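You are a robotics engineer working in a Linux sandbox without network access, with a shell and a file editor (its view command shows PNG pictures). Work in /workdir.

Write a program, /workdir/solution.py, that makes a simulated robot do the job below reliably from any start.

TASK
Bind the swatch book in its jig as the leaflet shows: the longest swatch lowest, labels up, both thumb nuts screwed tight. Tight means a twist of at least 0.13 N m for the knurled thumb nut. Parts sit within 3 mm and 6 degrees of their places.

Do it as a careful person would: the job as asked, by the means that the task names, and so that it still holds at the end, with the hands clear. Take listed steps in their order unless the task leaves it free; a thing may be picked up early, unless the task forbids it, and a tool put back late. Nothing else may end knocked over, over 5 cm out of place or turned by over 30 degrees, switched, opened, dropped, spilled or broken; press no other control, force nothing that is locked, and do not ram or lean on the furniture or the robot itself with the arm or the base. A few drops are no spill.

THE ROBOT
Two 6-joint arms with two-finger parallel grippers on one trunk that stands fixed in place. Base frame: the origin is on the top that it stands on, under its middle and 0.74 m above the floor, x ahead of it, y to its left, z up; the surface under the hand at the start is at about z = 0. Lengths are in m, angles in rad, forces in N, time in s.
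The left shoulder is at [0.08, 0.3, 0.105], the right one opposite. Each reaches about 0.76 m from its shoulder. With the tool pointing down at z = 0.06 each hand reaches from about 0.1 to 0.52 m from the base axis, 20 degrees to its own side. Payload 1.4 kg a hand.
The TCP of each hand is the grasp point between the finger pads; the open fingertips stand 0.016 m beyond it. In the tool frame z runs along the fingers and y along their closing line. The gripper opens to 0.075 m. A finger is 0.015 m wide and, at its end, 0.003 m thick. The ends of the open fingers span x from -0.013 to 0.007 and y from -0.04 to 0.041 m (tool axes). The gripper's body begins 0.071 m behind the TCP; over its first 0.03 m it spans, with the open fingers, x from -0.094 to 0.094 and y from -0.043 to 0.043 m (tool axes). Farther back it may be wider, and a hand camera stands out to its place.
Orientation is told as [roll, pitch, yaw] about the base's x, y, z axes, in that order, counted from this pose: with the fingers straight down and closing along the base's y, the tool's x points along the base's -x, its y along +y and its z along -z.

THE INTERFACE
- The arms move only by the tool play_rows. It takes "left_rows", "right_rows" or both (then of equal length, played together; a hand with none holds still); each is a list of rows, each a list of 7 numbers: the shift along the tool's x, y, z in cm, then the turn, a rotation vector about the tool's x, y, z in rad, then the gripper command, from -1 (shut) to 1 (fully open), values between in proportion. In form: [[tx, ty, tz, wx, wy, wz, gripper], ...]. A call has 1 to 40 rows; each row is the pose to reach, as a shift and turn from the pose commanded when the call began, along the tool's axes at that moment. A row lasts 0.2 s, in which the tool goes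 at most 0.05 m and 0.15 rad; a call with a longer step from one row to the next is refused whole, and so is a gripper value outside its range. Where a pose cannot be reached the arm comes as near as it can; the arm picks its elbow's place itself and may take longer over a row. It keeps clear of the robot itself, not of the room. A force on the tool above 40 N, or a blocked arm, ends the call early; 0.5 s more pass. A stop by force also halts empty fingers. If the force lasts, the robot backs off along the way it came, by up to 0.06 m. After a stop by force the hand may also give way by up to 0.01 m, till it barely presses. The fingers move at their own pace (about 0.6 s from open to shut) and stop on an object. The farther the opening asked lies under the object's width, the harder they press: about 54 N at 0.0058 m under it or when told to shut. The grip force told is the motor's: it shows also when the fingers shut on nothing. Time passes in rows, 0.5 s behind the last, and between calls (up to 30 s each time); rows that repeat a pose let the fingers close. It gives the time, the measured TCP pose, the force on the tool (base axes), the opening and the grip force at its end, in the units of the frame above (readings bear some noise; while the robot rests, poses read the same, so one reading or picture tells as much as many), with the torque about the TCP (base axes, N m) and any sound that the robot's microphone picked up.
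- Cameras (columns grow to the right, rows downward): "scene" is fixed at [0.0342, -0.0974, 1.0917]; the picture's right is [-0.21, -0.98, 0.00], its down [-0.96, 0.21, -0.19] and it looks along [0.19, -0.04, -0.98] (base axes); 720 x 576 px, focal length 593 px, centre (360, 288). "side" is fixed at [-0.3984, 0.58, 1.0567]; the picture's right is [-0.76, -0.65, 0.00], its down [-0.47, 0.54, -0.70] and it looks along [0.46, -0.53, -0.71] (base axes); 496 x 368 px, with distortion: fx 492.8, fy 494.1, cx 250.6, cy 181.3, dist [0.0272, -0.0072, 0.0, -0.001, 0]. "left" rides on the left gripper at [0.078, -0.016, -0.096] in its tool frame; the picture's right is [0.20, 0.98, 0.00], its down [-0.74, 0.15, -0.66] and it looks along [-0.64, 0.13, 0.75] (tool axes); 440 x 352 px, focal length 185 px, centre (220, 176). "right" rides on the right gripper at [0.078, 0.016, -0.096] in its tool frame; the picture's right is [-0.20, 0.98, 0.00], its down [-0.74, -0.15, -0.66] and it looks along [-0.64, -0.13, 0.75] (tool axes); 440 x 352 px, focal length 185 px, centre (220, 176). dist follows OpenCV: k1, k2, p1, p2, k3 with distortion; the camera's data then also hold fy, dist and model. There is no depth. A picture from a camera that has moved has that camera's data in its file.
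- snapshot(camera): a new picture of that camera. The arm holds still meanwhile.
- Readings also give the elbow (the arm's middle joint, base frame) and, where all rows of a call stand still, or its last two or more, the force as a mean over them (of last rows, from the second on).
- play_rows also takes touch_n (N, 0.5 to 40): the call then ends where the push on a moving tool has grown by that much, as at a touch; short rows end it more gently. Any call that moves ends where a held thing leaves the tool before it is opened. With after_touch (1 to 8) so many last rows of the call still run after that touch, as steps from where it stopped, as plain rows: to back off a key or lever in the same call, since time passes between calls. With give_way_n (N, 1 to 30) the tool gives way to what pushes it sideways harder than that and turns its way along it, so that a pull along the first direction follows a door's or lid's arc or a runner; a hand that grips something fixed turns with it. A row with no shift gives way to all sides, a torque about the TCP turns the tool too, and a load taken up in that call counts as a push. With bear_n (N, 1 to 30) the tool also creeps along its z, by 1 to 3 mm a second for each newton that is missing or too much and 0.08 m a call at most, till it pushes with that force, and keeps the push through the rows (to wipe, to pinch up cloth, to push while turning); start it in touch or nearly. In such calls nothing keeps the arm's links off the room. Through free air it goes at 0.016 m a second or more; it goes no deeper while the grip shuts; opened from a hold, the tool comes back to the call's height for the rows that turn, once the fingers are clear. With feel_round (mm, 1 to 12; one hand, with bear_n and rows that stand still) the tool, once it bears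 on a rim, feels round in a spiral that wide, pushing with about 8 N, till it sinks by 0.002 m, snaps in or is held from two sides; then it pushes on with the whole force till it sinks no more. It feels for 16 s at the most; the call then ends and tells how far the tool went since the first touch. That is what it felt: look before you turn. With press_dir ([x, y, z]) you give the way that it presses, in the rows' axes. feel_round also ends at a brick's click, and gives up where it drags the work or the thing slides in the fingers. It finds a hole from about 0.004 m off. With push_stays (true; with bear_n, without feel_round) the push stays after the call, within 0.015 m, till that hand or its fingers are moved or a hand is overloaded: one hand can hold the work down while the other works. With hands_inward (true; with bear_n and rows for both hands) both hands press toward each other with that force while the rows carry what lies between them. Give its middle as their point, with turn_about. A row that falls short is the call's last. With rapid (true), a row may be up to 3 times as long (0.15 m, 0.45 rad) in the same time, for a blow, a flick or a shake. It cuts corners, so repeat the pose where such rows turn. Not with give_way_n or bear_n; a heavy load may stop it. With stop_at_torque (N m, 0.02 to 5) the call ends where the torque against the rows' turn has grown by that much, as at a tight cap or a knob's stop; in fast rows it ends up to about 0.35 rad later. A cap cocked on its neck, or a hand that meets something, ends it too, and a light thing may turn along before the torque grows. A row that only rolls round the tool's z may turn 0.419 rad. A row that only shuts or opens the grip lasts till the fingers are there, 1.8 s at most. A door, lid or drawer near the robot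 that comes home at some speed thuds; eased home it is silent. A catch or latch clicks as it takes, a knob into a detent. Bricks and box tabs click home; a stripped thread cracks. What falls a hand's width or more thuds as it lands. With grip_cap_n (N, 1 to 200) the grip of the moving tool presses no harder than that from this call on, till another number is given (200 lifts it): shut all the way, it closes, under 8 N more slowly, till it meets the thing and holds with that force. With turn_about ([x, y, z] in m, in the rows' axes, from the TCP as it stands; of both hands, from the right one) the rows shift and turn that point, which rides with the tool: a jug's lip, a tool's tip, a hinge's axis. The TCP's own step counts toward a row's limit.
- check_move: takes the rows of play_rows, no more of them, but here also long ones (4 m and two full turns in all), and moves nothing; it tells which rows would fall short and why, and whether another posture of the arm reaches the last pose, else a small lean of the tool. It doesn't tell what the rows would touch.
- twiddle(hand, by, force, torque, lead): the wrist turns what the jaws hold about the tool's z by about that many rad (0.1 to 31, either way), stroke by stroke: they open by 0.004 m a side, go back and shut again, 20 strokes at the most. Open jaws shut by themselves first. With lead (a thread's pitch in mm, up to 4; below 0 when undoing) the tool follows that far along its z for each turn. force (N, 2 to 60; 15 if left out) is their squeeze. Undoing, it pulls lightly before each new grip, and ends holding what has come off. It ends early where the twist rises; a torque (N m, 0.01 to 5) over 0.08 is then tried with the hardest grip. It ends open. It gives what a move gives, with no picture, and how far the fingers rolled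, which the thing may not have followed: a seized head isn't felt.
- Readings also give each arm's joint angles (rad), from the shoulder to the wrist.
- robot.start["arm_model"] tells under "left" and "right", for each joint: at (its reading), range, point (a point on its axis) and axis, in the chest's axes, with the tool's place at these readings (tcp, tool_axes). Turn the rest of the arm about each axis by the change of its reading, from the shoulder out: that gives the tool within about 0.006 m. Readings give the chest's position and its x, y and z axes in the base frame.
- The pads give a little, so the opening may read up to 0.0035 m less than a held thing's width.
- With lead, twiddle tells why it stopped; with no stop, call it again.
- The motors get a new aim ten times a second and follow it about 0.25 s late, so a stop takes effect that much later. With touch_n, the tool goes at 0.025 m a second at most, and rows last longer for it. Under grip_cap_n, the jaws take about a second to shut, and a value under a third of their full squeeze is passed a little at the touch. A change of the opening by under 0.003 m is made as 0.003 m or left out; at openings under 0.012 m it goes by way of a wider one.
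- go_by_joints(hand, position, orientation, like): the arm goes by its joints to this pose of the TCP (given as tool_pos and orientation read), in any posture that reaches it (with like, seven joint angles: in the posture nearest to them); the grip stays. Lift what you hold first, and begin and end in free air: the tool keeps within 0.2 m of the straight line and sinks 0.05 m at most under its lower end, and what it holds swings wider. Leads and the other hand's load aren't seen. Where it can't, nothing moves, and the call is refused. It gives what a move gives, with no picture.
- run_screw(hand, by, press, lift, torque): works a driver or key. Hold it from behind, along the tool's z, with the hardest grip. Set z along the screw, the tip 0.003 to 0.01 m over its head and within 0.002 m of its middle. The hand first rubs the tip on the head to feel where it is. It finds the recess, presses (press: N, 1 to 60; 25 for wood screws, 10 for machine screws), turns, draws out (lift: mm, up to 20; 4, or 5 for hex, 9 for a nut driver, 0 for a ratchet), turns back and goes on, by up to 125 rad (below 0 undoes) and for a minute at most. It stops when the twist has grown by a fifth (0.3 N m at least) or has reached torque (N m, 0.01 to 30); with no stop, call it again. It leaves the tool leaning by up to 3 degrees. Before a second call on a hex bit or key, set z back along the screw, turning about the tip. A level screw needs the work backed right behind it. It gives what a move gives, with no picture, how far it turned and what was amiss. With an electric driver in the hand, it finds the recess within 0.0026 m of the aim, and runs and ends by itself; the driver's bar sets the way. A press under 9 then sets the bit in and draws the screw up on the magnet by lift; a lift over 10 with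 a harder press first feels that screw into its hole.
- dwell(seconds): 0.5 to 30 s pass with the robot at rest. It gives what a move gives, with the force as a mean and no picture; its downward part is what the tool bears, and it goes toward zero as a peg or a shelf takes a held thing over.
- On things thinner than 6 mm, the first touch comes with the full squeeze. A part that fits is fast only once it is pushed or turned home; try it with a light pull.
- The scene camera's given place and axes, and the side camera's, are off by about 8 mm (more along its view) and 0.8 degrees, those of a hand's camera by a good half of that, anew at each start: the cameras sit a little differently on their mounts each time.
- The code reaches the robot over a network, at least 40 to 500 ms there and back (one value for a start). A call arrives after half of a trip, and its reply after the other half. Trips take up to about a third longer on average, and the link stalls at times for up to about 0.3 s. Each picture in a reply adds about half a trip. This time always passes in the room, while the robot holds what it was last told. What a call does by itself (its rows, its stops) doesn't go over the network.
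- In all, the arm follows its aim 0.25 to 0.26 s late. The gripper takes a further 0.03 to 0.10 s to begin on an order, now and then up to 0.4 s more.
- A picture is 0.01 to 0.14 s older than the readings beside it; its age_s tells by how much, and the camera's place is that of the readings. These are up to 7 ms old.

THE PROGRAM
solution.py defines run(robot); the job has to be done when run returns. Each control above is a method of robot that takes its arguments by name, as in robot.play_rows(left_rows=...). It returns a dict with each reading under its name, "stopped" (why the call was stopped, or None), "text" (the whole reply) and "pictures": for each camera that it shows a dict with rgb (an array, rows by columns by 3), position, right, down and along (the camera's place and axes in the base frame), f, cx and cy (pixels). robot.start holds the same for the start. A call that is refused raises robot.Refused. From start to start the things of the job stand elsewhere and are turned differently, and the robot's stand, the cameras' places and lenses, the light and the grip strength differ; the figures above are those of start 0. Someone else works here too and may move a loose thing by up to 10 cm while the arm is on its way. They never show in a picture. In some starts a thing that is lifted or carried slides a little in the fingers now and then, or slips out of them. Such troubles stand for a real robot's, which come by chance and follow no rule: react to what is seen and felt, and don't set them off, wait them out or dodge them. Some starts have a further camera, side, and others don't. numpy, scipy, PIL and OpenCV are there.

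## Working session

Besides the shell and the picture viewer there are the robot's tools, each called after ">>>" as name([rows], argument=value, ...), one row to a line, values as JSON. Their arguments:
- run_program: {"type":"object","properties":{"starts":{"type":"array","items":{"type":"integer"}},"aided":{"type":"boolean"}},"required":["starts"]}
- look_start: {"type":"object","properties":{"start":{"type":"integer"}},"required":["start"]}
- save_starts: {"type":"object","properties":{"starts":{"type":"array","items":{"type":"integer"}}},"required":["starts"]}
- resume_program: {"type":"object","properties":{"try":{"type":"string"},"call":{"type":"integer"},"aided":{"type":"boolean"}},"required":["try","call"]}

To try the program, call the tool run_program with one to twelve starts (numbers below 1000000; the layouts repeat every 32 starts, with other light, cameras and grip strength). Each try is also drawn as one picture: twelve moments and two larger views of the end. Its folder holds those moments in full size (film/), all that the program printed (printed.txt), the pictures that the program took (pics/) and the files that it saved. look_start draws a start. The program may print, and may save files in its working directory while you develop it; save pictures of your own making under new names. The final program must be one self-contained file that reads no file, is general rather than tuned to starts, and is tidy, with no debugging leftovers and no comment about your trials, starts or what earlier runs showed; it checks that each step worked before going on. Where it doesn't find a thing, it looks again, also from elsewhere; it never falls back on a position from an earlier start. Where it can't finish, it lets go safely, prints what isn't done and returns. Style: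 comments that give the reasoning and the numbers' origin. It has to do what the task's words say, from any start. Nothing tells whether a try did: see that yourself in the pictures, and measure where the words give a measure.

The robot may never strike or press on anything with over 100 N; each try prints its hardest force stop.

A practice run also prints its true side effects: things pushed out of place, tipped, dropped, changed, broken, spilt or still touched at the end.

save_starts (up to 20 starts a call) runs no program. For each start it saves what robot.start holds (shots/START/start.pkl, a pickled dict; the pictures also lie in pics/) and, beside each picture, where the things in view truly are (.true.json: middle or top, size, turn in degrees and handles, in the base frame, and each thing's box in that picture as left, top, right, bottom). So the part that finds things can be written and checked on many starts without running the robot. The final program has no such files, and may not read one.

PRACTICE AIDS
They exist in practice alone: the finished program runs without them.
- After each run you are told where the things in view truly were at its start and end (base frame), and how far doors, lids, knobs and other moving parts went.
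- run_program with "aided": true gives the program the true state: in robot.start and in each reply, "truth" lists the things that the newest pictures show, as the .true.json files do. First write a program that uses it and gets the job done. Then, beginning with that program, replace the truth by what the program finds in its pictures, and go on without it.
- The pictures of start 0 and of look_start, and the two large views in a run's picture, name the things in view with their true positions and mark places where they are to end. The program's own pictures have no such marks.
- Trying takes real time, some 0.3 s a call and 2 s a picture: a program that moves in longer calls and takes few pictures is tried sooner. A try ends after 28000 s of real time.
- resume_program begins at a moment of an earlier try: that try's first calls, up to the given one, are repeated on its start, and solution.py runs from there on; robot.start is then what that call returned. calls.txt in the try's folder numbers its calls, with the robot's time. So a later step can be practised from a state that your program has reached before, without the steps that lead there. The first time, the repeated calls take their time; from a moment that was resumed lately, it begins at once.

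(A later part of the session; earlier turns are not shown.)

```bash
cd /workdir && cat src/base.py src/view.py src/parts.py
```

```text
from collections import namedtuple
from contextlib import suppress
from copy import copy
from math import acos, asin, atan2, cos, hypot, pi, radians, sin

import cv2
import numpy as np
from scipy.spatial.transform import Rotation


def rot_x(a):
    c, s = cos(a), sin(a)
    return np.array([[1, 0, 0], [0, c, -s], [0, s, c]])


def rot_y(a):
    c, s = cos(a), sin(a)
    return np.array([[c, 0, s], [0, 1, 0], [-s, 0, c]])


def rot_z(a):
    c, s = cos(a), sin(a)
    return np.array([[c, -s, 0], [s, c, 0], [0, 0, 1]])


def rot(vector):
    return cv2.Rodrigues(np.asarray(vector, float))[0]


def rotvec(R):
    return Rotation.from_matrix(R).as_rotvec()


def pose(R=None, p=(0, 0, 0)):
    T = np.eye(4)
    if R is not None:
        T[:3, :3] = R
    T[:3, 3] = p
    return T


def flat(x, y, z, yaw=0.0):
    return pose(rot_z(yaw), (x, y, z))


def inv(T):
    return pose(T[:3, :3].T, -T[:3, :3].T @ T[:3, 3])


def apply(T, points):
    return np.asarray(points, float) @ T[:3, :3].T + T[:3, 3]


def moved(T, d):
    """T shifted by d[:3] and turned about its own origin by d[3:], both in the outer axes."""
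    return pose(rot(d[3:]) @ T[:3, :3], T[:3, 3] + d[:3])


def raised(T, dz):
    return pose(T[:3, :3], T[:3, 3] + [0, 0, dz])


def difference(A, B):
    """The d for which moved(B, d) is A."""
    return np.r_[A[:3, 3] - B[:3, 3], rotvec(A[:3, :3] @ B[:3, :3].T)]


def yaw_of(T):
    return atan2(T[1, 0], T[0, 0])


def wrap(a):
    return (a + pi) % (2 * pi) - pi


DOWN = np.diag([-1.0, 1.0, -1.0])
FLANGE = np.array([[0, 0, 1.0], [0, 1, 0], [-1, 0, 0]])
UPPER, FORE, BEND, LINK = 264.0, hypot(245, 60), atan2(60, 245), 74.0
TCP = np.array([44.0, 0.0, 166.3])
LOW = np.array([-2.58, -1.536, -1.536, -1.536, -1.536, -2.059])
HIGH = np.array([2.58, 2.059, 1.483, 1.536, 1.536, 2.059])


def chain(side, q):
    """Axis and place of each joint, and the tool's pose."""
    R = rot_z(q[0])
    axes, places = [R[:, 2], R[:, 1], R[:, 1], R[:, 1]], [np.array([60.0, 300.0 * side, 105.0])]
    places.append(places[-1] + 20 * R[:, 0])
    R = R @ rot_y(q[1])
    places.append(places[-1] + UPPER * R[:, 2])
    R = R @ rot_y(q[2])
    places.append(places[-1] + R @ [245.0, 0.0, 60.0])
    R = R @ rot_y(q[3])
    places += [places[-1] + LINK * R[:, 0]] * 2
    axes.append(R[:, 2])
    R = R @ rot_z(q[4]) @ rot_x(q[5])
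    axes.append(R[:, 0])
    R = R @ FLANGE
    return np.array(axes), np.array(places), pose(R, places[-1] + R @ TCP)


def forward(side, q):
    return chain(side, q)[2]


def inverse(side, T):
    """Joint angles for a tool pose, elbow up, ranges not checked; None if it is too far."""
    R = T[:3, :3]
    w = T[:3, 3] - R @ TCP - [60, 300 * side, 105]
    q0 = atan2(w[1], w[0])
    L = rot_z(-q0) @ R @ FLANGE.T
    pitch = atan2(-L[2, 0], L[0, 0])
    r, z = hypot(w[0], w[1]) - 20 - LINK * cos(pitch), w[2] + LINK * sin(pitch)
    d = hypot(r, z)
    if not 50 < d < UPPER + FORE - 1:
        return None
    up = atan2(z, r) + acos((UPPER ** 2 + d * d - FORE ** 2) / (2 * UPPER * d))
    q1 = pi / 2 - up
    q2 = BEND - atan2(z - UPPER * sin(up), r - UPPER * cos(up)) - q1
    return np.array([q0, q1, q2, pitch - q1 - q2, asin(np.clip(L[1, 0], -1, 1)), atan2(-L[1, 2], L[1, 1])])


def margin(q):
    """How far the joints are from the ends of their ranges."""
    return -1.0 if q is None else min((q - LOW).min(), (HIGH - q).min())


def tint(shares):
    """Brightness, red against green and green against blue, as logarithms of a colour's shares of the table's."""
    return (np.log(shares + 0.08) @ np.array([[1 / 3, 1, 0], [1 / 3, -1, 1], [1 / 3, 0, -1]])).astype(np.float32)


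class View:
    """A picture with its camera, as an ideal pinhole."""

    def __init__(self, picture, greys):
        self.focal = np.array([picture['f'], picture.get('fy') or picture['f']])
        self.centre = np.array([picture['cx'], picture['cy']]) - 0.5
        self.rgb = np.asarray(picture['rgb'], np.float32)
        self.hidden = np.zeros(self.rgb.shape[:2], np.uint8)
        self.K = np.array([[self.focal[0], 0, self.centre[0]], [0, self.focal[1], self.centre[1]], [0, 0, 1]])
        if np.any(picture.get('dist')):
            lens = np.array(picture['dist'], float)
            self.rgb = cv2.undistort(self.rgb, self.K, lens)
            self.hidden = (cv2.undistort(self.hidden + 255, self.K, lens) < 255).astype(np.uint8)
        self.hidden[:3] = self.hidden[-3:] = self.hidden[:, :3] = self.hidden[:, -3:] = 1
        axes = np.array([picture['right'], picture['down'], picture['along']]).T
        self.T = pose(Rotation.from_matrix(axes).as_matrix(), 1e3 * np.array(picture['position']))
        # The grey table is the white balance. It fills most of the pixels that are about as bright and as tinted as
        # it was in this camera's earlier pictures.
        greys += [] if greys else [self.table_colour()]
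        pixels = self.rgb[::3, ::3].reshape(-1, 3)
        shares = pixels / np.median(greys, axis=0)
        grey = (shares.min(1) > 0.75 * shares.max(1)) & (shares.max(1) > 0.55)
        if grey.mean() > 0.1:
            greys.append(np.median(pixels[grey], axis=0))
        self.tints, self.glare = (tint(rgb / np.median(greys, axis=0)) for rgb in (cv2.GaussianBlur(self.rgb, (0, 0), 0.6), 255))
        self.maps = {}
        self.trace = []  # dev

    def table_colour(self):
        """The commonest hue among the brighter half of the places where the table should show."""
        uv = self.pixel(apply(inv(self.T), at_height(grid(range(100, 600, 8), range(-560, 561, 8)), 0)))
        pixels = self.sample(uv[self.shows(uv)]) + 1
        pixels = pixels[pixels.sum(1) >= 0.6 * np.percentile(pixels.sum(1), 80)]
        hues = np.diff(np.log(pixels), axis=1)
        alike = np.abs(hues[::len(hues) // 200 + 1, None] - hues).max(2) < 0.04
        return np.median(pixels[alike[alike.sum(1).argmax()]], axis=0)

    def pixel(self, points):
        """Where points in the camera's frame show."""
        return points[..., :2] / np.maximum(points[..., 2:], 1.0) * self.focal + self.centre

    def shows(self, uv):
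        h, w = self.hidden.shape
        return self.hidden[np.clip(uv[..., 1], 0, h - 1).astype(int), np.clip(uv[..., 0], 0, w - 1).astype(int)] == 0

    def sample(self, uv):
        return lookup(self.rgb, uv)

    def likeness(self, colours, shade):
        """Per pixel, near 1 for one of these tints. Shade and sheen thin a colour, so strong ones get more room."""
        key = (*colours, shade)
        if key not in self.maps:
            distance = np.inf
            for mean in np.array(colours, np.float32):
                spread = np.array([shade, 0.05 + 0.17 * abs(mean[1:]).max(), 0.06 + 0.2 * abs(mean[2])], np.float32)
                distance = np.minimum(distance, (((self.tints - mean) / spread) ** 2).sum(2))
            self.maps[key] = 1 / (1 + (distance / 4) ** 2)
        return self.maps[key]

    def busy(self):
        """Per pixel, 1 within about 25 mm of a change of tint and 0 on the bare table."""
        if 'busy' not in self.maps:
            size = 2 * int(25 * self.focal[0] / max(self.T[2, 3], 100)) + 1
            window = np.ones((size, size), np.uint8)
            self.maps['busy'] = ((cv2.dilate(self.tints, window) - cv2.erode(self.tints, window)).max(2) > 0.2).astype(np.float32)
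        return self.maps['busy']

    def hide(self, T, points, grow=2):
        """Marks what a convex thing at the pose T (camera frame) covers."""
        X = apply(T, points)
        if X[:, 2].max() < 10:
            return
        # Corners behind the lens are drawn forward along the thing till they are in front of it.
        front, behind = X[X[:, 2] >= 10], X[X[:, 2] < 10]
        cuts = [a + (b - a) * (a[2] - 10) / (a[2] - b[2]) for a in front for b in behind]
        hull = cv2.convexHull(np.round(self.pixel(np.array([*front, *cuts]))).astype(np.int32))
        cv2.fillConvexPoly(self.hidden, hull, 1)
        cv2.polylines(self.hidden, [hull], True, 1, 2 * grow + 1)


def lookup(image, uv):
    """Bilinear samples of an image, for an array of places of any shape."""
    count = np.size(uv) // 2
    # OpenCV takes fewer than 32767 places to a row.
    places = np.zeros((count // 1024 + 1, 1024, 2), np.float32)
    places.reshape(-1, 2)[:count] = np.reshape(uv, (-1, 2))
    values = cv2.remap(image, places, None, cv2.INTER_LINEAR, borderMode=cv2.BORDER_REPLICATE)
    return values.reshape((-1,) + image.shape[2:])[:count].reshape(np.shape(uv)[:-1] + image.shape[2:])


def find_edges(view, uv, normal, reach):
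    """Offset of the colour step next to each point, along its normal, its strength and its bright side."""
    steps = np.arange(-reach - 2.5, reach + 2.6, 0.5)
    line = uv[:, None] + steps[:, None] * normal[:, None]
    along = normal[:, None, ::-1] * [-0.7, 0.7]
    profile = (view.sample(line - along) + view.sample(line) + view.sample(line + along)) / 3
    slope = np.linalg.norm(profile[:, 4:] - profile[:, :-4], axis=2)
    peak = (slope[:, 1:-1] >= slope[:, :-2]) & (slope[:, 1:-1] >= slope[:, 2:])
    # Among clear steps the nearest one wins, so that a stronger step further off does not capture the point.
    merit = peak * slope[:, 1:-1] / (slope[:, 1:-1] + 40) * np.exp(-0.5 * (steps[3:-3] / reach) ** 2)
    rows, best = np.arange(len(uv)), merit.argmax(1)
    strength = slope[rows, best + 1] * (merit.max(1) > 0)
    # Lenses blur in linear light, so the step's middle is found there.
    window = np.clip(best[:, None] + np.arange(-2, 9), 0, len(steps) - 1)
    light = (profile[rows[:, None], window] / 255) ** 2.2
    before, after = light[:, :2].mean(1), light[:, -2:].mean(1)
    level = (light * ((after - before) / (after + before + 0.004) ** 2)[:, None]).sum(2)
    rise = level[:, 2:] - level[:, :-2]
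    rise = np.maximum(rise - 0.35 * rise.max(1, keepdims=True), 0) + 1e-12
    bright = np.tanh(4 * (after - before).sum(1) / (after + before + 0.004).sum(1))
    return (rise * steps[window][:, 1:-1]).sum(1) / rise.sum(1), strength, bright


def nominal_mount(side):
    along = np.array([-0.6428, 0.1332 * side, 0.7544])
    right = np.array([along[1], -along[0], 0]) / hypot(*along[:2])
    return pose(Rotation.from_matrix(np.array([right, np.cross(along, right), along]).T).as_matrix(), (78.2, -16.2 * side, -96.5))


# ---------------------------------------------------------------------------------------------- parts
# A part's frame has its origin on its underside midway between the two holes, and x towards the binding end.
HOLES = np.array([[-22.5, 0.0], [22.5, 0.0]])
POST_TOP = 49.6
JIG_TOP, FENCE, PIN_TOP, REST_TOP = 10.0, 5.8, 10.0, 12.0
BOOK_IN_JIG = flat(41.5, 0, JIG_TOP)
WHITE, NAVY, WOOD = [(0.2, 0.01, 0.0)], [(-0.66, -0.03, -0.24)], [(-0.08, 0.19, 0.29)]
BRASS = [(-0.58, 0.25, 0.97), (-0.15, 0.13, 0.75), (0.2, 0.0, 0.47)]


def box_rim(x0, x1, half, step):
    """Points round a rectangle, each with its outward normal: x, y, nx, ny."""
    corners = np.array([[x0, -half], [x1, -half], [x1, half], [x0, half], [x0, -half]], float)
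    return np.vstack([line_rim(a, b, step) for a, b in zip(corners, corners[1:])])


def line_rim(a, b, step):
    length = np.linalg.norm(b - a)
    way = (b - a) / length
    at = np.linspace(2.5, length - 2.5, max(int(length / step), 3))
    return np.c_[a + at[:, None] * way, np.tile([way[1], -way[0]], (len(at), 1))]


def circle_rim(x, y, radius, count):
    a = np.arange(count) * 2 * pi / count
    return np.c_[x + radius * np.cos(a), y + radius * np.sin(a), np.cos(a), np.sin(a)]


def at_height(xy, z):
    return np.c_[np.asarray(xy, float)[:, :2], np.broadcast_to(z, len(xy))]


def grid(xs, ys):
    return np.array([(x, y) for x in xs for y in ys], float)


class Part:
    """A flat part with two holes. Subclasses change the outline and the marks."""

    two_ended, turns, freedom = True, (0, pi), np.ones(6)
    # The angle by which a part that lies the wrong way up has to be tipped before it topples.
    tip = 0.0

    def __init__(self, name, x0, x1, width, thick, colours, shade=0.28):
        self.name, self.x0, self.x1, self.half, self.thick = name, x0, x1, width / 2, thick
        self.upright, self.widths = self, (width,)
        self.colours, self.shade = colours, shade
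        # A part as grey as the table is told from it by its edges and holes alone.
        self.pale = colours[0][0] > -0.5 and np.abs(colours[0][1:]).max() < 0.1
        self.rim = box_rim(x0, x1, self.half, 4.0)
        self.bores, self.rings = [circle_rim(x, y, 3.6, 16) for x, y in HOLES], []
        self.face = grid(np.linspace(x0 + 20, x1 - 5, 8), np.array([-0.6, -0.3, 0.3, 0.6]) * self.half)
        self.spots = HOLES
        self.marks, self.print = [], None
        self.grips, self.reach_below = (0, -12, -30, -50), 1.5
        self.guides = at_height(HOLES, 0)

    def __eq__(self, other):
        """A part stays the same part whichever way up it lies."""
        return isinstance(other, Part) and self.name == other.name

    def __hash__(self):
        return hash(self.name)

    def face_down(self):
        """The card on its face. It is taken by one end and stood on the other; it topples from 3 degrees past upright."""
        card = copy(self)
        card.tip, card.marks, card.grips = radians(98), [], (self.x0 + 6, self.x1 - 6) + self.grips
        return card

    def covers(self, T, points, room):
        """Which of the points lie over or under the part at the pose T."""
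        x, y, _ = apply(inv(T), points).T
        return (x > self.x0 - room) & (x < self.x1 + room) & (np.abs(y) < self.half + room)

    def bears(self, T, other, U):
        """Whether most of another part, at the pose U, lies over this one at the pose T."""
        return self.covers(T, apply(U, at_height(other.face, 0)), 0).mean() > 0.4

    def corners(self, top=None):
        xy = grid((self.x0, self.x1), (-self.half, self.half))
        return np.vstack([at_height(xy, 0), at_height(xy, top or self.thick)])

    def hulls(self):
        return [self.corners()]

    def probes(self, poses, gap):
        """Points just inside the rim, just outside it, and on the face: where the colours are read."""
        rim = self.rim[::max(len(self.rim) // 36, 1)]
        return [at_height(xy, self.thick) for xy in (rim[:, :2] - gap * rim[:, 2:], rim[:, :2] + gap * rim[:, 2:], self.face)]

    def outline(self, eye):
        """Edge points, their directions and, where a side wall shows, the wall's upper edge."""
        def facing(rim):
            sight = eye[:2] - rim[:, :2]
            return (sight * rim[:, 2:]).sum(1) / np.hypot(*sight.T)

        # Seen at a slant a hole is a lens between its near upper and its far lower rim; the lens's corners are left out.
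        walled = np.vstack([self.rim] + [(bore * [1, 1, -1, -1])[np.abs(facing(bore)) > 0.5] for bore in self.bores])
        rim = np.vstack([walled] + self.rings)
        upper = at_height(rim, self.thick)
        points = upper.copy()
        points[:len(walled)][facing(walled) > 0, 2] = 0
< truncated lines 355-411 >
...ints)


class Board(Part):
    def __init__(self):
        super().__init__('back board', -142.5, 59.5, 60, 3.6, NAVY)
        self.spots = np.array([[49.5, 0.0]])
        self.bores = [circle_rim(*self.spots[0], 4.0, 16)]
        self.marks = [(at_height(HOLES, 46), BRASS)]
        self.grips, self.reach_below = (-40, -20, -60, -5, -78), 1.2
        self.guides = at_height(grid((-130, 49.5), (0,)), 0)

    def hulls(self):
        return [self.corners()] + [np.array([(x + dx, y + dy, z) for dx, dy in grid((-3, 3), (-3, 3)) for z in (0, POST_TOP)])
                                   for x, y in HOLES]

    def outline(self, eye):
        return [np.vstack(both) for both in zip(super().outline(eye), Posts(self.thick).outline(eye))]


class Nut(Part):
    # No picture tells how it is turned, and hardly how it is tilted, so these angles are kept fixed.
    two_ended, turns, freedom = False, np.arange(12) * pi / 6, np.repeat((1, 0.001), 3)

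    def __init__(self, name):
        # Under the hand its bright top mirrors the black gripper and turns brown.
        super().__init__(name, -9.85, 9.85, 19.7, 13, BRASS + [(-1.2, 0.24, 0.9), (-1.7, 0.25, 0.78)], 0.3)
        self.rim, self.bores, self.spots = circle_rim(0, 0, 9.85, 28), [], np.zeros((0, 2))
        self.face = np.vstack([circle_rim(0, 0, 5.5, 8)[:, :2], [[0, 0]]])
        self.grips, self.reach_below, self.guides = (0,), -4.0, np.zeros((1, 3))

    def face_down(self):
        """The nut with its bore up. By its proportions it topples on to its side from 57 degrees."""
        nut = copy(self)
        nut.tip = radians(72)
        return nut

    def glinting(self, glare):
        """The nut as it looks from where its top mirrors a lamp: from pale yellow to the camera's brightest white."""
        nut = copy(self)
        nut.colours, nut.shade, nut.pale = list(map(tuple, np.linspace(glare, BRASS[2], 3))), 0.1, True
        return nut

    def probes(self, poses, gap):
        # It is nearly as tall as it is wide: its outline runs along the near lower rim and the far upper one.
        eyes = -np.einsum('nji,nj->ni', poses[:, :3, :2], poses[:, :3, 3])
        up = np.sign(self.half - eyes @ self.rim[:, 2:].T)[..., None] * [0, 0, 1]
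        # Its knurled wall is dark, so the inner points keep well away from the outline.
        return [at_height(self.rim[:, 2:] * (self.half + step), self.thick / 2) + up * (self.thick / 2 + step)
                for step in (-min(1.8 * gap, 5.5), gap / 2 + 1.5)] + [at_height(self.face, self.thick / 2)]

    def outline(self, eye):
        points, ways, _ = super().outline(eye)
        # Both rims are chamfered.
        points[:, 2] = np.clip(points[:, 2], 0.7, self.thick - 0.7)
        return points, ways, points


class NutOnSide(Part):
    """A nut that lies on its knurl, with its bore towards x. It topples on to that face from 33 degrees."""

    two_ended, turns, freedom, tip = False, np.arange(4) * pi / 2, np.array([1, 1, 1, 0.001, 0.001, 1]), radians(60)

    def __init__(self, nut):
        super().__init__(nut.name, -nut.thick / 2, nut.thick / 2, 2 * nut.half, 2 * nut.half, nut.colours, nut.shade)
        self.upright, self.widths, self.face, self.spots = nut, (2 * nut.half, nut.thick), nut.face, nut.spots
        self.grips, self.reach_below, self.guides = (0,), -5.0, nut.guides

    def probes(self, poses, gap):
        return [points + [0, 0, self.half - self.x1] for points in self.upright.probes(poses, gap)]

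    def outline(self, eye):
        # A point of a rim is on the outline where just one of the face and the knurl beside it is in sight.
        middle, radial = np.array([0, 0, self.half]), at_height(circle_rim(0, 0, 1, 20), 0)[:, [2, 0, 1]]
        sight = eye - middle
        knurl = radial @ sight > self.half
        ends = [(self.x1 - 0.7) * end * np.eye(3)[0] + self.half * radial[knurl != (end * sight[0] > self.x1)] for end in (1, -1)]
        angles = atan2(sight[2], sight[1]) + np.array([-1, 1]) * acos(min(self.half / hypot(*sight[1:]), 1))
        lines = np.array([(x, self.half * cos(a), self.half * sin(a)) for a in angles for x in np.linspace(-4.5, 4.5, 5)])
        points = np.vstack(ends + [lines]) + middle
        return points, np.vstack([np.cross([1, 0, 0], np.vstack(ends)) / self.half, np.tile([1, 0, 0], (len(lines), 1))]), points


class Jig(Part):
    """Its frame has its origin under its middle, and x towards the pin."""

    two_ended = False

    def __init__(self):
        super().__init__('jig', -120.65, 120.65, 103.3, JIG_TOP, WOOD)
        self.spots = grid((-111.1, 111.1), (-45.2, 45.2))
        self.bores, self.rings = [], [circle_rim(x, y, 4.2, 12) for x, y in self.spots]
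        self.face = grid(np.linspace(-100, 100, 12), (-44, 44))


class Leaflet(Part):
    """An A3 sheet on a slant. Its frame has its origin on the middle of its lower edge, and x up the sheet."""

    two_ended = False
    SLANT = pose(rot_y(-radians(59.2)), (0, 0, 2))

    def __init__(self):
        super().__init__('leaflet', 0, 297, 420, 0.5, WHITE)
        self.bores, self.spots = [], np.zeros((0, 2))
        self.face = self.rim[:, :2] - 4 * self.rim[:, 2:]


class Fingers:
    """The outline of the two fingers in the tool's frame."""

    # x, distance outwards from the pad, z: from the far foot of the pad over the tip to the back of the finger.
    LINE = np.array([[-44.6, 1.6, -29.8], [-6.1, -0.4, 13.6], [6.6, 0.1, 15.8],
                     [6.6, 3.0, 14.4], [6.9, 7.5, -12.2], [7.0, 21.4, -45.8]])
    HULL = np.vstack([LINE, [[-70, 0, -58], [8, -0.5, -60], [8, 25, -54], [8, 23, -75]]])

    def __init__(self, opening):
        self.opening = opening

    def both(self, points):
        return [points * [1, side, 1] + [0, side * self.opening / 2, 0] for side in (1, -1)]

    def outline(self, eye=None):
        points, ways = [], []
        for line, side in zip(self.both(self.LINE), (1, -1)):
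            for a, b, count in zip(line, line[1:], (14, 3, 1, 6, 12)):
                points.append(a + np.linspace(0, 1, count + 2)[1:-1, None] * (b - a))
                ways.append(np.tile(side * (b - a) / np.linalg.norm(b - a), (count, 1)))
        return np.vstack(points), np.vstack(ways), np.vstack(points)


SWATCHES = [Swatch('black', 172, (-0.87, 0.02, -0.04)), Swatch('blue', 160, (-0.42, -0.26, -0.52)),
            Swatch('green', 148, (-0.58, -0.53, 0.35)), Swatch('red', 136, (-0.58, 0.94, -0.1)),
            Swatch('orange', 124, (-0.35, 0.53, 0.6)), Swatch('yellow', 112, (-0.25, 0.14, 0.97)),
            Swatch('pink', 100, (0.02, 0.35, -0.16)), Swatch('white', 88, WHITE[0], 0.2)]
BOARD, POSTS, HEADER, STRIP, JIG, LEAFLET = Board(), Posts(0), Header(), Strip(), Jig(), Leaflet()
NUTS = [Nut('first thumb nut'), Nut('second thumb nut')]
STACK = SWATCHES + [HEADER, STRIP]
# Strong colours are found first and then left out, so that they can't be taken for the dull ones.
SEARCH_ORDER = SWATCHES[1:7] + [BOARD, SWATCHES[0], SWATCHES[7], HEADER, STRIP] + NUTS


# ---------------------------------------------------------------------------------------------- finding
def score(view, part, poses, gap=3.0):
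    """How well the part fits the picture at each pose (camera frame): 0 to 1."""
    def seen(points):
        x, y, z = np.moveaxis(points, -1, 0).astype(np.float32)
        u, v, depth = (row[:, :1] * x + row[:, 1:2] * y + row[:, 2:3] * z + row[:, 3:] for row in projection)
        uv = cv2.merge([u / np.maximum(depth, 1), v / np.maximum(depth, 1)])
        return uv, cv2.remap(view.hidden, uv, None, cv2.INTER_NEAREST, borderValue=1) == 0

    def contrast(a, b):
        d = cv2.transform(np.square(lookup(view.tints, a) - lookup(view.tints, b)), np.ones((1, 3)))
        return d / (d + 0.1 ** 2)

    def mean(values, ok, doubt, unseen):
        return ((values * ok).sum(1) + doubt * unseen) / (ok.sum(1) + doubt)

    projection = np.einsum('ij,njk->ink', view.K, poses[:, :3]).astype(np.float32)
    like = view.likeness(part.colours, part.shade)
    (inner, ok_inner), (outer, ok_outer), (face, ok_face) = map(seen, part.probes(poses, gap))
    edge = lookup(like, inner) * contrast(inner, outer)
    if not part.pale:
        edge *= 1 - 0.7 * lookup(like, outer)
    total = 0.55 * mean(edge, ok_inner & ok_outer, 0.15 * edge.shape[1], 0.2)
    total += 0.25 * mean(lookup(like, face), ok_face, 1, 0.2)
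    weight = 0.8
    if len(part.spots):
        spot, ok_spot = seen(at_height(part.spots, part.thick))
        beside = [contrast(spot, seen(at_height(part.spots + way, part.thick))[0]) for way in ([-7, 0], [0, -6], [0, 6])]
        share = 0.35 if part.pale else 0.15
        total += share * mean(np.min(beside, axis=0), ok_spot, 0.2, 0.4)
        weight += share
    for points, colour in part.marks:
        mark, ok_mark = seen(points)
        total += 0.12 * mean(lookup(view.likeness(colour, 0.45), mark), ok_mark, 0.2, 0.4)
        weight += 0.12
    return total / weight


def shaken(poses, steps):
    """Poses moved by steps along and about their own axes."""
    D = np.tile(np.eye(4), (len(steps), 1, 1))
    D[:, :3, :3] = Rotation.from_rotvec(steps[:, 3:]).as_matrix()
    D[:, :3, 3] = steps[:, :3]
    return poses @ D


def climb(view, part, poses, spread, rounds=12, tries=40):
    """Improves each pose by ever smaller random steps; returns scores and poses, best first."""
    rng = np.random.default_rng(0)
    for k in range(rounds):
        steps = rng.normal(size=(len(poses), tries, 6)) * spread * 0.8 ** k * rng.uniform(0.2, 1, (len(poses), tries, 1))
        steps[:, 0] = 0
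        trial = shaken(np.repeat(poses, tries, 0), steps.reshape(-1, 6))
        scores = score(view, part, trial, 4.0 if k < rounds // 3 else 2.5).reshape(len(poses), tries)
        poses = trial[scores.argmax(1) + tries * np.arange(len(poses))]
    order = np.argsort(-scores.max(1))
    return scores.max(1)[order], poses[order]


def search(view, camera, part, z, around=None):
    """Looks for a part lying at about height z, all over the table or within 130 mm of a place.

    Gives (score, pose in the base frame) for the best places, best first."""
    step = 4.0 if part.half < 12 else 7.0
    if around is None:
        middles = grid(np.arange(-40, 760, step), np.arange(-800, 800, step))
    else:
        middles = grid(np.arange(-130, 131, step), np.arange(-130, 131, step))
        middles = middles[np.hypot(*middles.T) <= 130] + around[:2]
    to_camera = inv(camera)
    # A place is worth a try if the colour there is right, or if it is out of sight and the rest may show.
    ring = middles[:, None] + circle_rim(0, 0, 0.5 * part.half, 6)[:, :2]
    uv = view.pixel(apply(to_camera, np.dstack([ring, np.full(ring.shape[:2], z + part.thick)])))
    ok = view.shows(uv)
    keep = (np.where(ok, lookup(view.likeness(part.colours, part.shade), uv), 0.5 * (around is not None)).mean(1) > 0.3)
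    if part.pale:
        keep &= np.where(ok, lookup(view.busy(), uv), 1).mean(1) > 0.5
    middles = middles[keep]
    yaws = [0.0] if part in NUTS else np.arange(0, pi, min(0.26, 16 / (part.x1 - part.x0)))
    ends = (0, pi) if part.two_ended else (0,)
    if not len(middles):
        return []
    from_middle = flat(-(part.x0 + part.x1) / 2, 0, 0)
    scores, turns = np.zeros(len(middles)), np.zeros(len(middles))
    for yaw in yaws:
        for first in range(0, len(middles), 4000):
            some = slice(first, first + 4000)
            poses = np.tile(flat(0, 0, z, yaw), (len(middles[some]), 1, 1))
            poses[:, :2, 3] = middles[some]
            trial = score(view, part, to_camera @ poses @ from_middle, step * 0.7)
            turns[some] = np.where(trial > scores[some], yaw, turns[some])
            scores[some] = np.maximum(trial, scores[some])
    starts = []
    while len(starts) < 14 * len(ends) and scores.max() > 0.1:
        k = scores.argmax()
        starts += [to_camera @ flat(*middles[k], z, turns[k] + end) @ from_middle for end in ends]
        scores[np.hypot(*(middles - middles[k]).T) < 1.6 * step] = 0
    if not starts:
        return []
    scores, poses = climb(view, part, np.array(starts), sigmas(5, 0, 0, 0.1) * part.freedom)
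    return [(s, camera @ T) for s, T in zip(scores, poses)]


class Fit:
    """Moves the pose T (camera frame) till the shape's outline lies on the picture's edges.

    It holds the pose, the information H and the gradient g that the edges give there, and how well they agree."""

    def __init__(self, view, shape, T, prior, covariance, reaches=(4, 3, 2, 1.5)):
        self.agree = 0.0
        # A seventh unknown is how far blur and sharpening shift every edge to its bright side: about 0.2 px.
        stiffness = np.pad(np.linalg.inv(covariance), (0, 1))
        bias = 0.0
        for reach in reaches:
            points, ways, upper = shape.outline(inv(T)[:3, 3])
            X = apply(T, points)
            uv = view.pixel(X)
            ok = view.shows(uv) & (X[:, 2] > 20)
            if ok.sum() < 10:
                return
            points, uv = points[ok], uv[ok]
            tangent = view.pixel(X[ok] + 0.1 * ways[ok] @ T[:3, :3].T) - uv
            normal = tangent[:, ::-1] * [-1, 1] / (np.linalg.norm(tangent, axis=1, keepdims=True) + 1e-9)
            offset, strength, bright = find_edges(view, uv, normal, reach)
            # A side wall a pixel or two wide blurs into the edge, and a faint edge is noisy.
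            wall = np.abs(((view.pixel(apply(T, upper[ok])) - uv) * normal).sum(1))
            sigma = np.sqrt(0.25 ** 2 + (0.5 * np.minimum(wall, 2)) ** 2 + (5 / (strength + 1e-3)) ** 2)
            found = uv + offset[:, None] * normal
            for _ in range(3):
                X = apply(T, points)
                miss = ((view.pixel(X) - found) * normal).sum(1) + bias * bright
                pull = normal * view.focal / X[:, 2:]
                pull = np.c_[pull, -(pull * X[:, :2]).sum(1) / X[:, 2]]
                J = np.c_[pull, np.cross(X - T[:3, 3], pull), bright]
                weight = 1 / sigma ** 2 / (1 + (miss / (sigma * reach / 1.5)) ** 2) ** 2
                H, g = J.T @ (J * weight[:, None]), -J.T @ (weight * miss)
                H[6, 6] += 0.2 ** -2
                g[6] -= bias * 0.2 ** -2
                step = np.linalg.solve(H + stiffness, g + stiffness @ np.r_[difference(prior, T), 0])
                T, bias, g = moved(T, step[:6]), bias + step[6], g - H @ step
        self.T, self.H, self.g = T, H[:6, :6] - np.outer(H[6, :6], H[6, :6]) / H[6, 6], g[:6] - H[6, :6] * g[6] / H[6, 6]
        # Edges along and across the part are counted apart: a card slid lengthwise still fits its long sides.
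        good = (np.abs(miss) < 0.4 + 1.2 * np.minimum(sigma, 1)) & (strength > 8)
        shares = np.c_[ways[ok, 1] ** 2, 1 - ways[ok, 1] ** 2]
        self.agree = ((good @ shares + 3 * good.mean()) / (shares.sum(0) + 3)).min()
        view.trace.append((shape, view.pixel(apply(T, points)), good, miss, bias, points))  # dev
```

```bash
cd /workdir && sed -n 100,165p src/parts.py; cat src/belief.py src/arm.py
```

```text
        # Seen at a slant a hole is a lens between its near upper and its far lower rim; the lens's corners are left out.
        walled = np.vstack([self.rim] + [(bore * [1, 1, -1, -1])[np.abs(facing(bore)) > 0.5] for bore in self.bores])
        rim = np.vstack([walled] + self.rings)
        upper = at_height(rim, self.thick)
        points = upper.copy()
        points[:len(walled)][facing(walled) > 0, 2] = 0
        return points, np.c_[-rim[:, 3], rim[:, 2], np.zeros(len(rim))], upper


class Swatch(Part):
    def __init__(self, name, length, colour, shade=0.28):
        super().__init__(name + ' swatch', 35.5 - length, 35.5, 54, 4, [colour], shade)
        self.marks = [(at_height(grid((self.x0 + 4, self.x0 + 10), (-20, -12, -4)), 4), WHITE)]
        # Points on the label, the way from there to the plain face, and the share of them that has to stand out.
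        self.print = grid(self.x0 + np.arange(4.5, 8), np.arange(-20, -1)), (10, 0), 0.5


class Header(Part):
    two_ended = False

    def __init__(self):
        super().__init__('header card', -35.5, 35.5, 56, 3, NAVY)
        self.grips = (0, -12, 12)
        self.face = np.vstack([grid(np.linspace(-12, 12, 5), (-6, 0, 6)), grid((-31, 31), np.linspace(-22, 22, 5))])
        # Of its two lines of print only the one at -y is long enough to reach these ends.
        self.print, self.print_ends = [(grid(xs, (-21, -19, -17)), (0, 9), 0.3)
                                       for xs in (range(-18, 19), (-24.5, -23.5, 24, 25))]


class Strip(Part):
    two_ended = False

    def __init__(self):
        super().__init__('binding strip', -34, 34, 18, 4, [(-0.1, 0.02, 0.0)], 0.5)
        self.grips = (0,)
        self.face = grid(np.linspace(-15, 15, 6), (-4, 0, 4))

    def by_ends(self):
        """The strip as it is taken where there is no room at its sides, such as between the ribs of its rest."""
        strip = copy(self)
        strip.turns, strip.widths = (pi / 2, -pi / 2), (self.x1 - self.x0,)
        return strip


class Posts(Part):
    """The board's brass posts, whose tips stay in sight when the swatches hide the board."""

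    def __init__(self, foot):
        super().__init__('back board', -25, 25, 5, POST_TOP, BRASS)
        self.foot = foot

    def outline(self, eye):
        points, ways = [], []
        for x, y in HOLES:
            away = atan2(y - eye[1], x - eye[0])
            for a in (away + pi / 2, away - pi / 2):
                for z in np.linspace(self.foot + 3, POST_TOP - 1.5, 6):
                    points.append((x + 2.5 * cos(a), y + 2.5 * sin(a), z))
                    ways.append((0, 0, 1))
            for a in away + np.linspace(-0.7, 0.7, 4):
                points.append((x + 1.9 * cos(a), y + 1.9 * sin(a), POST_TOP))
                ways.append((-sin(a), cos(a), 0))
        return np.array(points), np.array(ways, float), np.array(points)


class Board(Part):


# ---------------------------------------------------------------------------------------------- estimation
class Belief:
    """One Kalman filter over all that is uncertain: the arms' errors, the cameras' places and the parts' poses.

    Entries are poses (errors as in moved) or plain vectors. As they share one covariance, a close look at one
    part also corrects the arm, the scene camera and every part that only the scene camera has seen."""

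    def __init__(self):
        self.mean, self.place, self.P = {}, {}, np.zeros((0, 0))

    def __getitem__(self, name):
        return self.mean[name]

    def restart(self, name, mean, sigma):
        if name not in self.place:
            self.place[name] = np.arange(len(self.P), len(self.P) + len(sigma))
            self.P = np.pad(self.P, (0, len(sigma)))
        self.mean[name] = mean
        self.loosen(name, sigma, 0.0)

    def loosen(self, name, sigma, keep=1.0):
        at = self.place[name]
        self.P[at] *= np.reshape(keep, (-1, 1))
        self.P[:, at] *= keep
        self.P[at, at] += np.square(sigma)

    @staticmethod
    def _changed(mean, error):
        return moved(mean, error) if mean.ndim == 2 else mean + error

    def _slope(self, predict, names):
        value, columns = predict(), []
        for name in names:
            mean = self.mean[name]
            for step in 1e-4 * np.eye(len(self.place[name])):
                self.mean[name] = self._changed(mean, step)
                other = predict()
                turn = other[:3, :3] @ value[:3, :3].T
                columns.append([*(other[:3, 3] - value[:3, 3]), *((turn - turn.T)[[2, 0, 1], [1, 2, 0]] / 2)])
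            self.mean[name] = mean
        return value, np.array(columns).T / 1e-4, np.concatenate([self.place[name] for name in names])

    def spread(self, predict, names):
        """The pose that predict() makes of the named entries, and its covariance."""
        value, J, at = self._slope(predict, names)
        return value, J @ self.P[np.ix_(at, at)] @ J.T

    def learn(self, predict, names, fit, gate=35):
        """Takes in that predict() was measured by the fit, unless its chi squared is beyond the gate."""
        noise = np.linalg.inv(fit.H + np.diag(sigmas(300, 300, 3, 3) ** -2.0))
        # Neighbouring edge points share their errors, so the fit is trusted less than it claims.
        seen, extra, noise = fit.T, noise @ fit.g, 2 * noise + np.diag(sigmas(0.12, 0.2, 0.002, 0.0015) ** 2)
        before, error = dict(self.mean), np.zeros(len(self.P))
        for _ in range(3):
            value, J, at = self._slope(predict, names)
            innovation = difference(seen, value) + extra + J @ error[at]
            inverse_s = np.linalg.inv(J @ self.P[np.ix_(at, at)] @ J.T + noise)
            gain = self.P[:, at] @ J.T @ inverse_s
            error = gain @ innovation
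            self.mean = {name: self._changed(mean, error[self.place[name]]) for name, mean in before.items()}
            if np.abs(extra - innovation)[3:].max() < 0.015:
                break
        self.surprise = innovation @ inverse_s @ innovation  # dev
        if innovation @ inverse_s @ innovation > gate:
            self.mean = before
            return False
        self.P -= gain @ J @ self.P[at]
        self.P = (self.P + self.P.T) / 2
        return True


def sigmas(xy, z, tilt, yaw):
    return np.array([xy, xy, z, tilt, tilt, yaw])


# ---------------------------------------------------------------------------------------------- the arms
class Trouble(Exception):
    """A step went wrong in a way that another try may mend."""


SHOULDER = np.eye(6)[1]


def gravity(axes, places, T):
    """Weight's torque on each joint in N m, from rough link masses: it only has to vary as the true one does."""
    middles = np.array([(places[1] + places[2]) / 2, (places[2] + places[3]) / 2, (places[3] + places[4]) / 2,
                        places[4] + 20 * T[:3, 2], places[4] + T[:3, :3] @ [10, 0, 80]])
    carried = np.triu(np.ones((6, 5)), -1) * [1.4, 1.0, 0.45, 0.4, 0.7]
    lever = carried @ middles - carried.sum(1, keepdims=True) * places
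    return 9.81e-3 * (axes[:, 1] * lever[:, 0] - axes[:, 0] * lever[:, 1])


class Arm:
    """One arm, moved joint by joint, with what is known of its friction and of the errors in its readings."""

    JITTER = np.array([0.5, 0.5, 0.6, 0.7, 0.8, 1.2]) * 1e-3

    def __init__(self, robot, belief, name):
        self.robot, self.belief, self.name = robot, belief, name
        self.side = 1 if name == 'left' else -1
        self.names = self.errors, self.jitter, self.mount = [name + what for what in (' arm', ' jitter', ' camera')]
        # Six errors of the arm's foot, then for each joint its zero, its give under load and half its backlash.
        belief.restart(self.errors, np.r_[np.zeros(18), np.full(6, -0.002)], np.r_[
            5, 5, 5, 0.007, 0.007, 0.001, 0.02, 0.02, 0.02, 0.03, 0.03, 0.06,
            1e-5, 0.001, 0.002, 0.01, 0.01, 0.01, np.full(6, 0.0015)])
        belief.restart(self.jitter, np.zeros(6), self.JITTER)
        belief.restart(self.mount, nominal_mount(self.side), sigmas(4.5, 4.5, 0.006, 0.006))
        # How far each joint's aim has to lead it, downwards and upwards, before friction lets it move.
        self.band = np.outer((-1, 1), (0.009, 0.017, 0.015, 0.02, 0.02, 0.018))
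        self.kick = np.full((2, 6), 0.03)
        self.lean, self.greys, self.grip = np.zeros(6), [], 1.0
        self.q, self.aim, self.held, self.parked = None, None, None, False
        self.read(robot.start)

    def read(self, reply):
        # The joints read to 0.5 mrad, the tool's pose to 0.1 mm and 0.9 mrad: least squares takes the best of both.
        r, side = reply[self.name + '_joint angles'], self.side
        q = np.array([-side * r[0], r[1], r[3] - pi / 2, r[4], side * (r[5] - pi / 2), -side * r[6]])
        turn = Rotation.from_euler('xyz', reply[self.name + '_orientation']).as_matrix()
        axes, places, T = chain(side, q)
        scale = 1 / sigmas(0.1, 0.1, 0.0009, 0.0009)
        J = np.c_[np.cross(axes, T[:3, 3] - places), axes] * scale
        off = difference(pose(turn @ DOWN, 1e3 * np.array(reply[self.name + '_tool_pos'])), T) * scale
        q = q + np.linalg.solve(J @ J.T + np.eye(6) / 0.0005 ** 2, J @ off)
        if self.q is not None:
            self.lean = self.lean_at(q)
            step = np.abs(q - self.q)
            keep = np.exp(-step.max() / 0.15 - step / 0.05)
            self.belief.mean[self.jitter] = self.belief[self.jitter] * keep
            self.belief.loosen(self.jitter, self.JITTER * np.sqrt(1 - keep ** 2), keep)
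        self.q, self.reply, self.opening = q, reply, 1e3 * reply[self.name + '_opening']

    def backlash(self):
        return np.clip(-self.belief[self.errors][18:], 0.001, 0.006)

    def lean_at(self, q):
        """On which flank of its backlash each joint lies (-1 to 1) after a move to q."""
        return np.clip(self.lean + (q - self.q) / self.backlash(), -1, 1)

    def tool(self, q=None, lean=None):
        """Where the tool truly is at these joint readings."""
        q = self.q if q is None else q
        lean = self.lean if lean is None else lean
        errors = self.belief[self.errors]
        give = errors[12:18] * gravity(*chain(self.side, q))
        T = forward(self.side, q + errors[6:12] + give + errors[18:] * lean + self.belief[self.jitter])
        foot = flat(60, 300 * self.side, 0)
        return moved(foot, errors[:6]) @ inv(foot) @ T

    def camera(self):
        return self.tool() @ self.belief[self.mount]

    def solve(self, T, rounds=3):
        """The joint readings at which the tool is truly at T, or None."""
        ideal = inverse(self.side, T)
        if ideal is None:
            return None
        q = ideal - self.belief[self.errors][6:12]
        for _ in range(rounds):
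            now = inverse(self.side, self.tool(q))
            if now is None:
                return None
            q = q + ideal - now
        return q

    def sunk(self, q, depth):
        """q with the shoulder alone turned so that the fingertips go down by depth."""
        for _ in range(4):
            _, places, T = chain(self.side, q)
            lever = (apply(T, [0, 0, 15]) - places[1])[:2] @ [cos(q[0]), sin(q[0])]
            q = q + SHOULDER * depth / 4 / max(lever, 60)
        return q

    def doubt(self, q):
        """Standard deviation of the tool's height at q."""
        return self.belief.spread(lambda: self.tool(q), [self.errors])[1][2, 2] ** 0.5

    def unsure(self):
        """Three standard deviations of the wrist's zeros: a pose planned now may need that much more range."""
        return 3 * np.sqrt(np.diag(self.belief.P)[self.belief.place[self.errors][9:11]].max())

    def play(self, aims, **options):
        """Plays aims for the joints as rows; tells whether the robot took them all in full."""
        whole = True
        for first in range(0, len(aims), 40):
            some = [np.clip(aim, LOW + 0.005, HIGH - 0.005) for aim in aims[first:first + 40]]
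            steps = [inv(forward(self.side, self.aim)) @ forward(self.side, aim) for aim in some]
            rows = [[*(D[:3, 3] / 10).tolist(), *rotvec(D[:3, :3]).tolist(), self.grip] for D in steps]
            try:
                reply = self.robot.play_rows(**{self.name + '_rows': rows}, **options)
            except self.robot.Refused as refusal:
                raise Trouble(f'the {self.name} arm refused a move: {refusal}') from None
            self.read(reply)
            self.aim = some[-1]
            if reply['stopped'] or 'out of reach' in reply['text']:
                whole, short = False, np.abs(self.aim - self.q).max()
                note('SHORT', self.name, short, reply['text'][:150], level=0)  # dev
                self.anchor()
                if reply['stopped'] or short > 0.15:
                    raise Trouble(f'the {self.name} arm was stopped: {reply["stopped"] or "out of reach"}')
        return whole

    def anchor(self):
        """Rows count from the commanded pose, which no reading tells: a move by joints to a known pose fixes it."""
        self.aim = self.q
        T = forward(self.side, self.q)
        with suppress(self.robot.Refused):
            self.read(self.robot.go_by_joints(
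                hand=self.name, position=(T[:3, 3] / 1e3).tolist(), like=list(self.reply[self.name + '_joint angles']),
                orientation=Rotation.from_matrix(T[:3, :3] @ DOWN).as_euler('xyz').tolist()))

    def go(self, q, pace=1.0, touching=False, middle=None):
        """Moves all joints evenly to the readings q, or in a bow through the readings middle.

        Each aim leads by the joint's friction, so that the joint gets there."""
        before = self.q
        way = np.sign(q - before) * (np.abs(q - before) > 0.001)
        lead = np.select([way < 0, way > 0], self.band, self.band.mean(0))
        first, last = before + 0.8 * lead + 0.2 * self.band.mean(0), np.where(way, q, before) + lead
        bow = 0 if middle is None else middle - (before + q) / 2
        whole = self.play(self.ramp(self.aim, first, 1.5) + self.ramp(first, last, pace, bow) + [last])
        note('   go', (q - before) * 1e3, 'miss', (self.q - q) * 1e3, 'lead', lead * 1e3, level=2)  # dev
        # After a wide swing the joints coast, and where they stop tells little.
        if whole and not touching and np.abs(q - before).max() < 0.8:
            self.learn_friction(self.q - before, way)

    def learn_friction(self, came, asked):
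        """A joint that has moved, asked or not, rests at the end of its band; one that stuck has not yet got there."""
        lag, way = self.aim - self.q, np.where(np.abs(came) > 0.005, np.sign(came), asked)
        for joint in np.flatnonzero(way):
            end, band = int(way[joint] > 0), self.band[:, joint]
            band[end] += (0.7 if came[joint] * way[joint] > 0.0015 else 1.0) * (np.clip(lag[joint], -0.05, 0.05) - band[end])
            band[1 - end] = band[end] - way[joint] * np.clip(band[1] - band[0], 0.012, 0.075)

    def follow(self, path):
        """Plays a path of readings, a row each. Each aim leads in the way that its joint is going just then."""
        lead = self.band.mean(0) + np.diff(self.band, axis=0) / 2 * np.tanh(np.gradient(path, axis=0) / 0.0005)
        self.play(self.ramp(self.aim, path[0] + lead[0], 1.5) + list((path + lead)[1:]))

    def nudge(self, step):
        """Turns joints by a few mrad. Under a steady aim they stick and then jump by 7 to 10 mrad, but a kick of one
        row from the middle of the friction band moves them by 0.45 of what it has beyond a threshold."""
        before, way, end = self.q, np.sign(step), ((step > 0).astype(int), np.arange(6))
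        rest = before + self.band.mean(0)
        kick = way * (self.kick[end] + np.abs(step) / 0.45)
        if self.play([rest, rest + kick / max(np.linalg.norm(kick) / 0.13, 1), rest]):
            self.learn_friction((self.q - before) * (way == 0), np.zeros(6))
        short = np.abs(step) - (self.q - before) * way
        note('   nudge', step[3:] * 1e3, 'came', (self.q - before) * 1e3, 'kick', self.kick[end][3:] * 1e3, level=2)  # dev
        self.kick[end] = np.clip(self.kick[end] + np.abs(way) * np.clip(1.4 * short, -0.008, 0.008), 0.01, 0.06)

    def shake(self):
        """Swings the wrist in small loops while the arm bears down as it does. A part that has caught on the chamfer
        of a post or the edge of a fence then slides home, from up to 1.5 mm off."""
        rest = np.r_[self.aim[:3], self.q[3:] + self.band[:, 3:].mean(0)]
        size = (self.band[1, 3:] - self.band[0, 3:]) / 2 + (0.035, 0.05, 0.025)
        self.play([rest] + [rest + np.r_[0, 0, 0, size * (cos(a), sin(a), cos(1.5 * a))] for a in np.arange(1, 13) * pi / 3] + [rest])

    def ramp(self, a, b, pace, bow=0):
        """Aims from a to b that start and end softly; at pace 1.5 the fastest row is just inside 50 mm and 0.15 rad."""
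        poses = [forward(self.side, q) for q in np.linspace(a, b, 9)]
        steps = np.array([difference(A, B) for A, B in zip(poses, poses[1:])])
        size = 8 * max(np.linalg.norm(steps[:, :3], axis=1).max() / 30, np.linalg.norm(steps[:, 3:], axis=1).max() / 0.09)
        count = int(size * pi / 2 / pace) + 1
        shares = (1 - np.cos(pi * np.arange(1, count + 1) / count)) / 2
        return [a + (b - a) * share + 4 * bow * share * (1 - share) for share in shares]

    def open(self, width):
        self.grip = float(np.clip(width / 37.5 - 1, -1, 1))
        self.play([self.aim] * 2)

    def shut(self, force):
        self.grip = -1.0
        self.play([self.aim] * 4, grip_cap_n=force)

    def polar(self, bearing, radius, z, pitch):
        q = inverse(self.side, pose(rot_y(pitch) @ DOWN, (60 + radius, 300 * self.side, z)))
        return np.r_[bearing, q[1:]]

    def tucked(self, bearing):
        """Drawn in over its foot, the arm can swing round inside the table's edges and above all that lies on it."""
        return self.polar(bearing, 190, 160, -0.1)

    def view(self):
        """A new picture from the hand, with the fingers and the gripper's body marked as hidden."""
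        view = View(self.robot.snapshot(camera=self.name)['pictures'][self.name], self.greys)
        T = inv(self.belief[self.mount])
        for hull in Fingers(self.opening).both(Fingers.HULL):
            view.hide(T, hull)
        view.hidden[int(view.pixel(apply(T, [7, 0, -58]))[1]):] = 1
        keep_view(view)  # dev
        return view

    def find_fingers(self):
        """The fingers' outline tells where the camera sits on the hand."""
        view = View(self.robot.snapshot(camera=self.name)['pictures'][self.name], self.greys)
        fingers = Fingers(self.opening)

        def predict():
            return inv(self.belief[self.mount])

        T, S = self.belief.spread(predict, [self.mount])
        points, ways, _ = fingers.outline()
        X = apply(T, points)
        tangent = view.pixel(X + 0.1 * ways @ T[:3, :3].T) - view.pixel(X)
        normal = 2.5 * tangent[:, ::-1] * [-1, 1] / np.linalg.norm(tangent, axis=1, keepdims=True)
        shifts = np.mgrid[-14:15:1.4, -14:15:1.4, -16:17:2.0].reshape(3, -1).T
        uv = view.pixel(X + shifts[:, None])
        dark = view.likeness([(-0.9, 0, 0)], 0.4)
        shift = shifts[np.abs((lookup(dark, uv + normal) - lookup(dark, uv - normal)).sum(1)).argmax()]
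        fit = Fit(view, fingers, moved(T, np.r_[shift, 0, 0, 0]), T, S)
        keep_view(view); note('fingers', self.name, fit.agree)  # dev
        return fit.agree > 0.7 and self.belief.learn(predict, [self.mount], fit)
```

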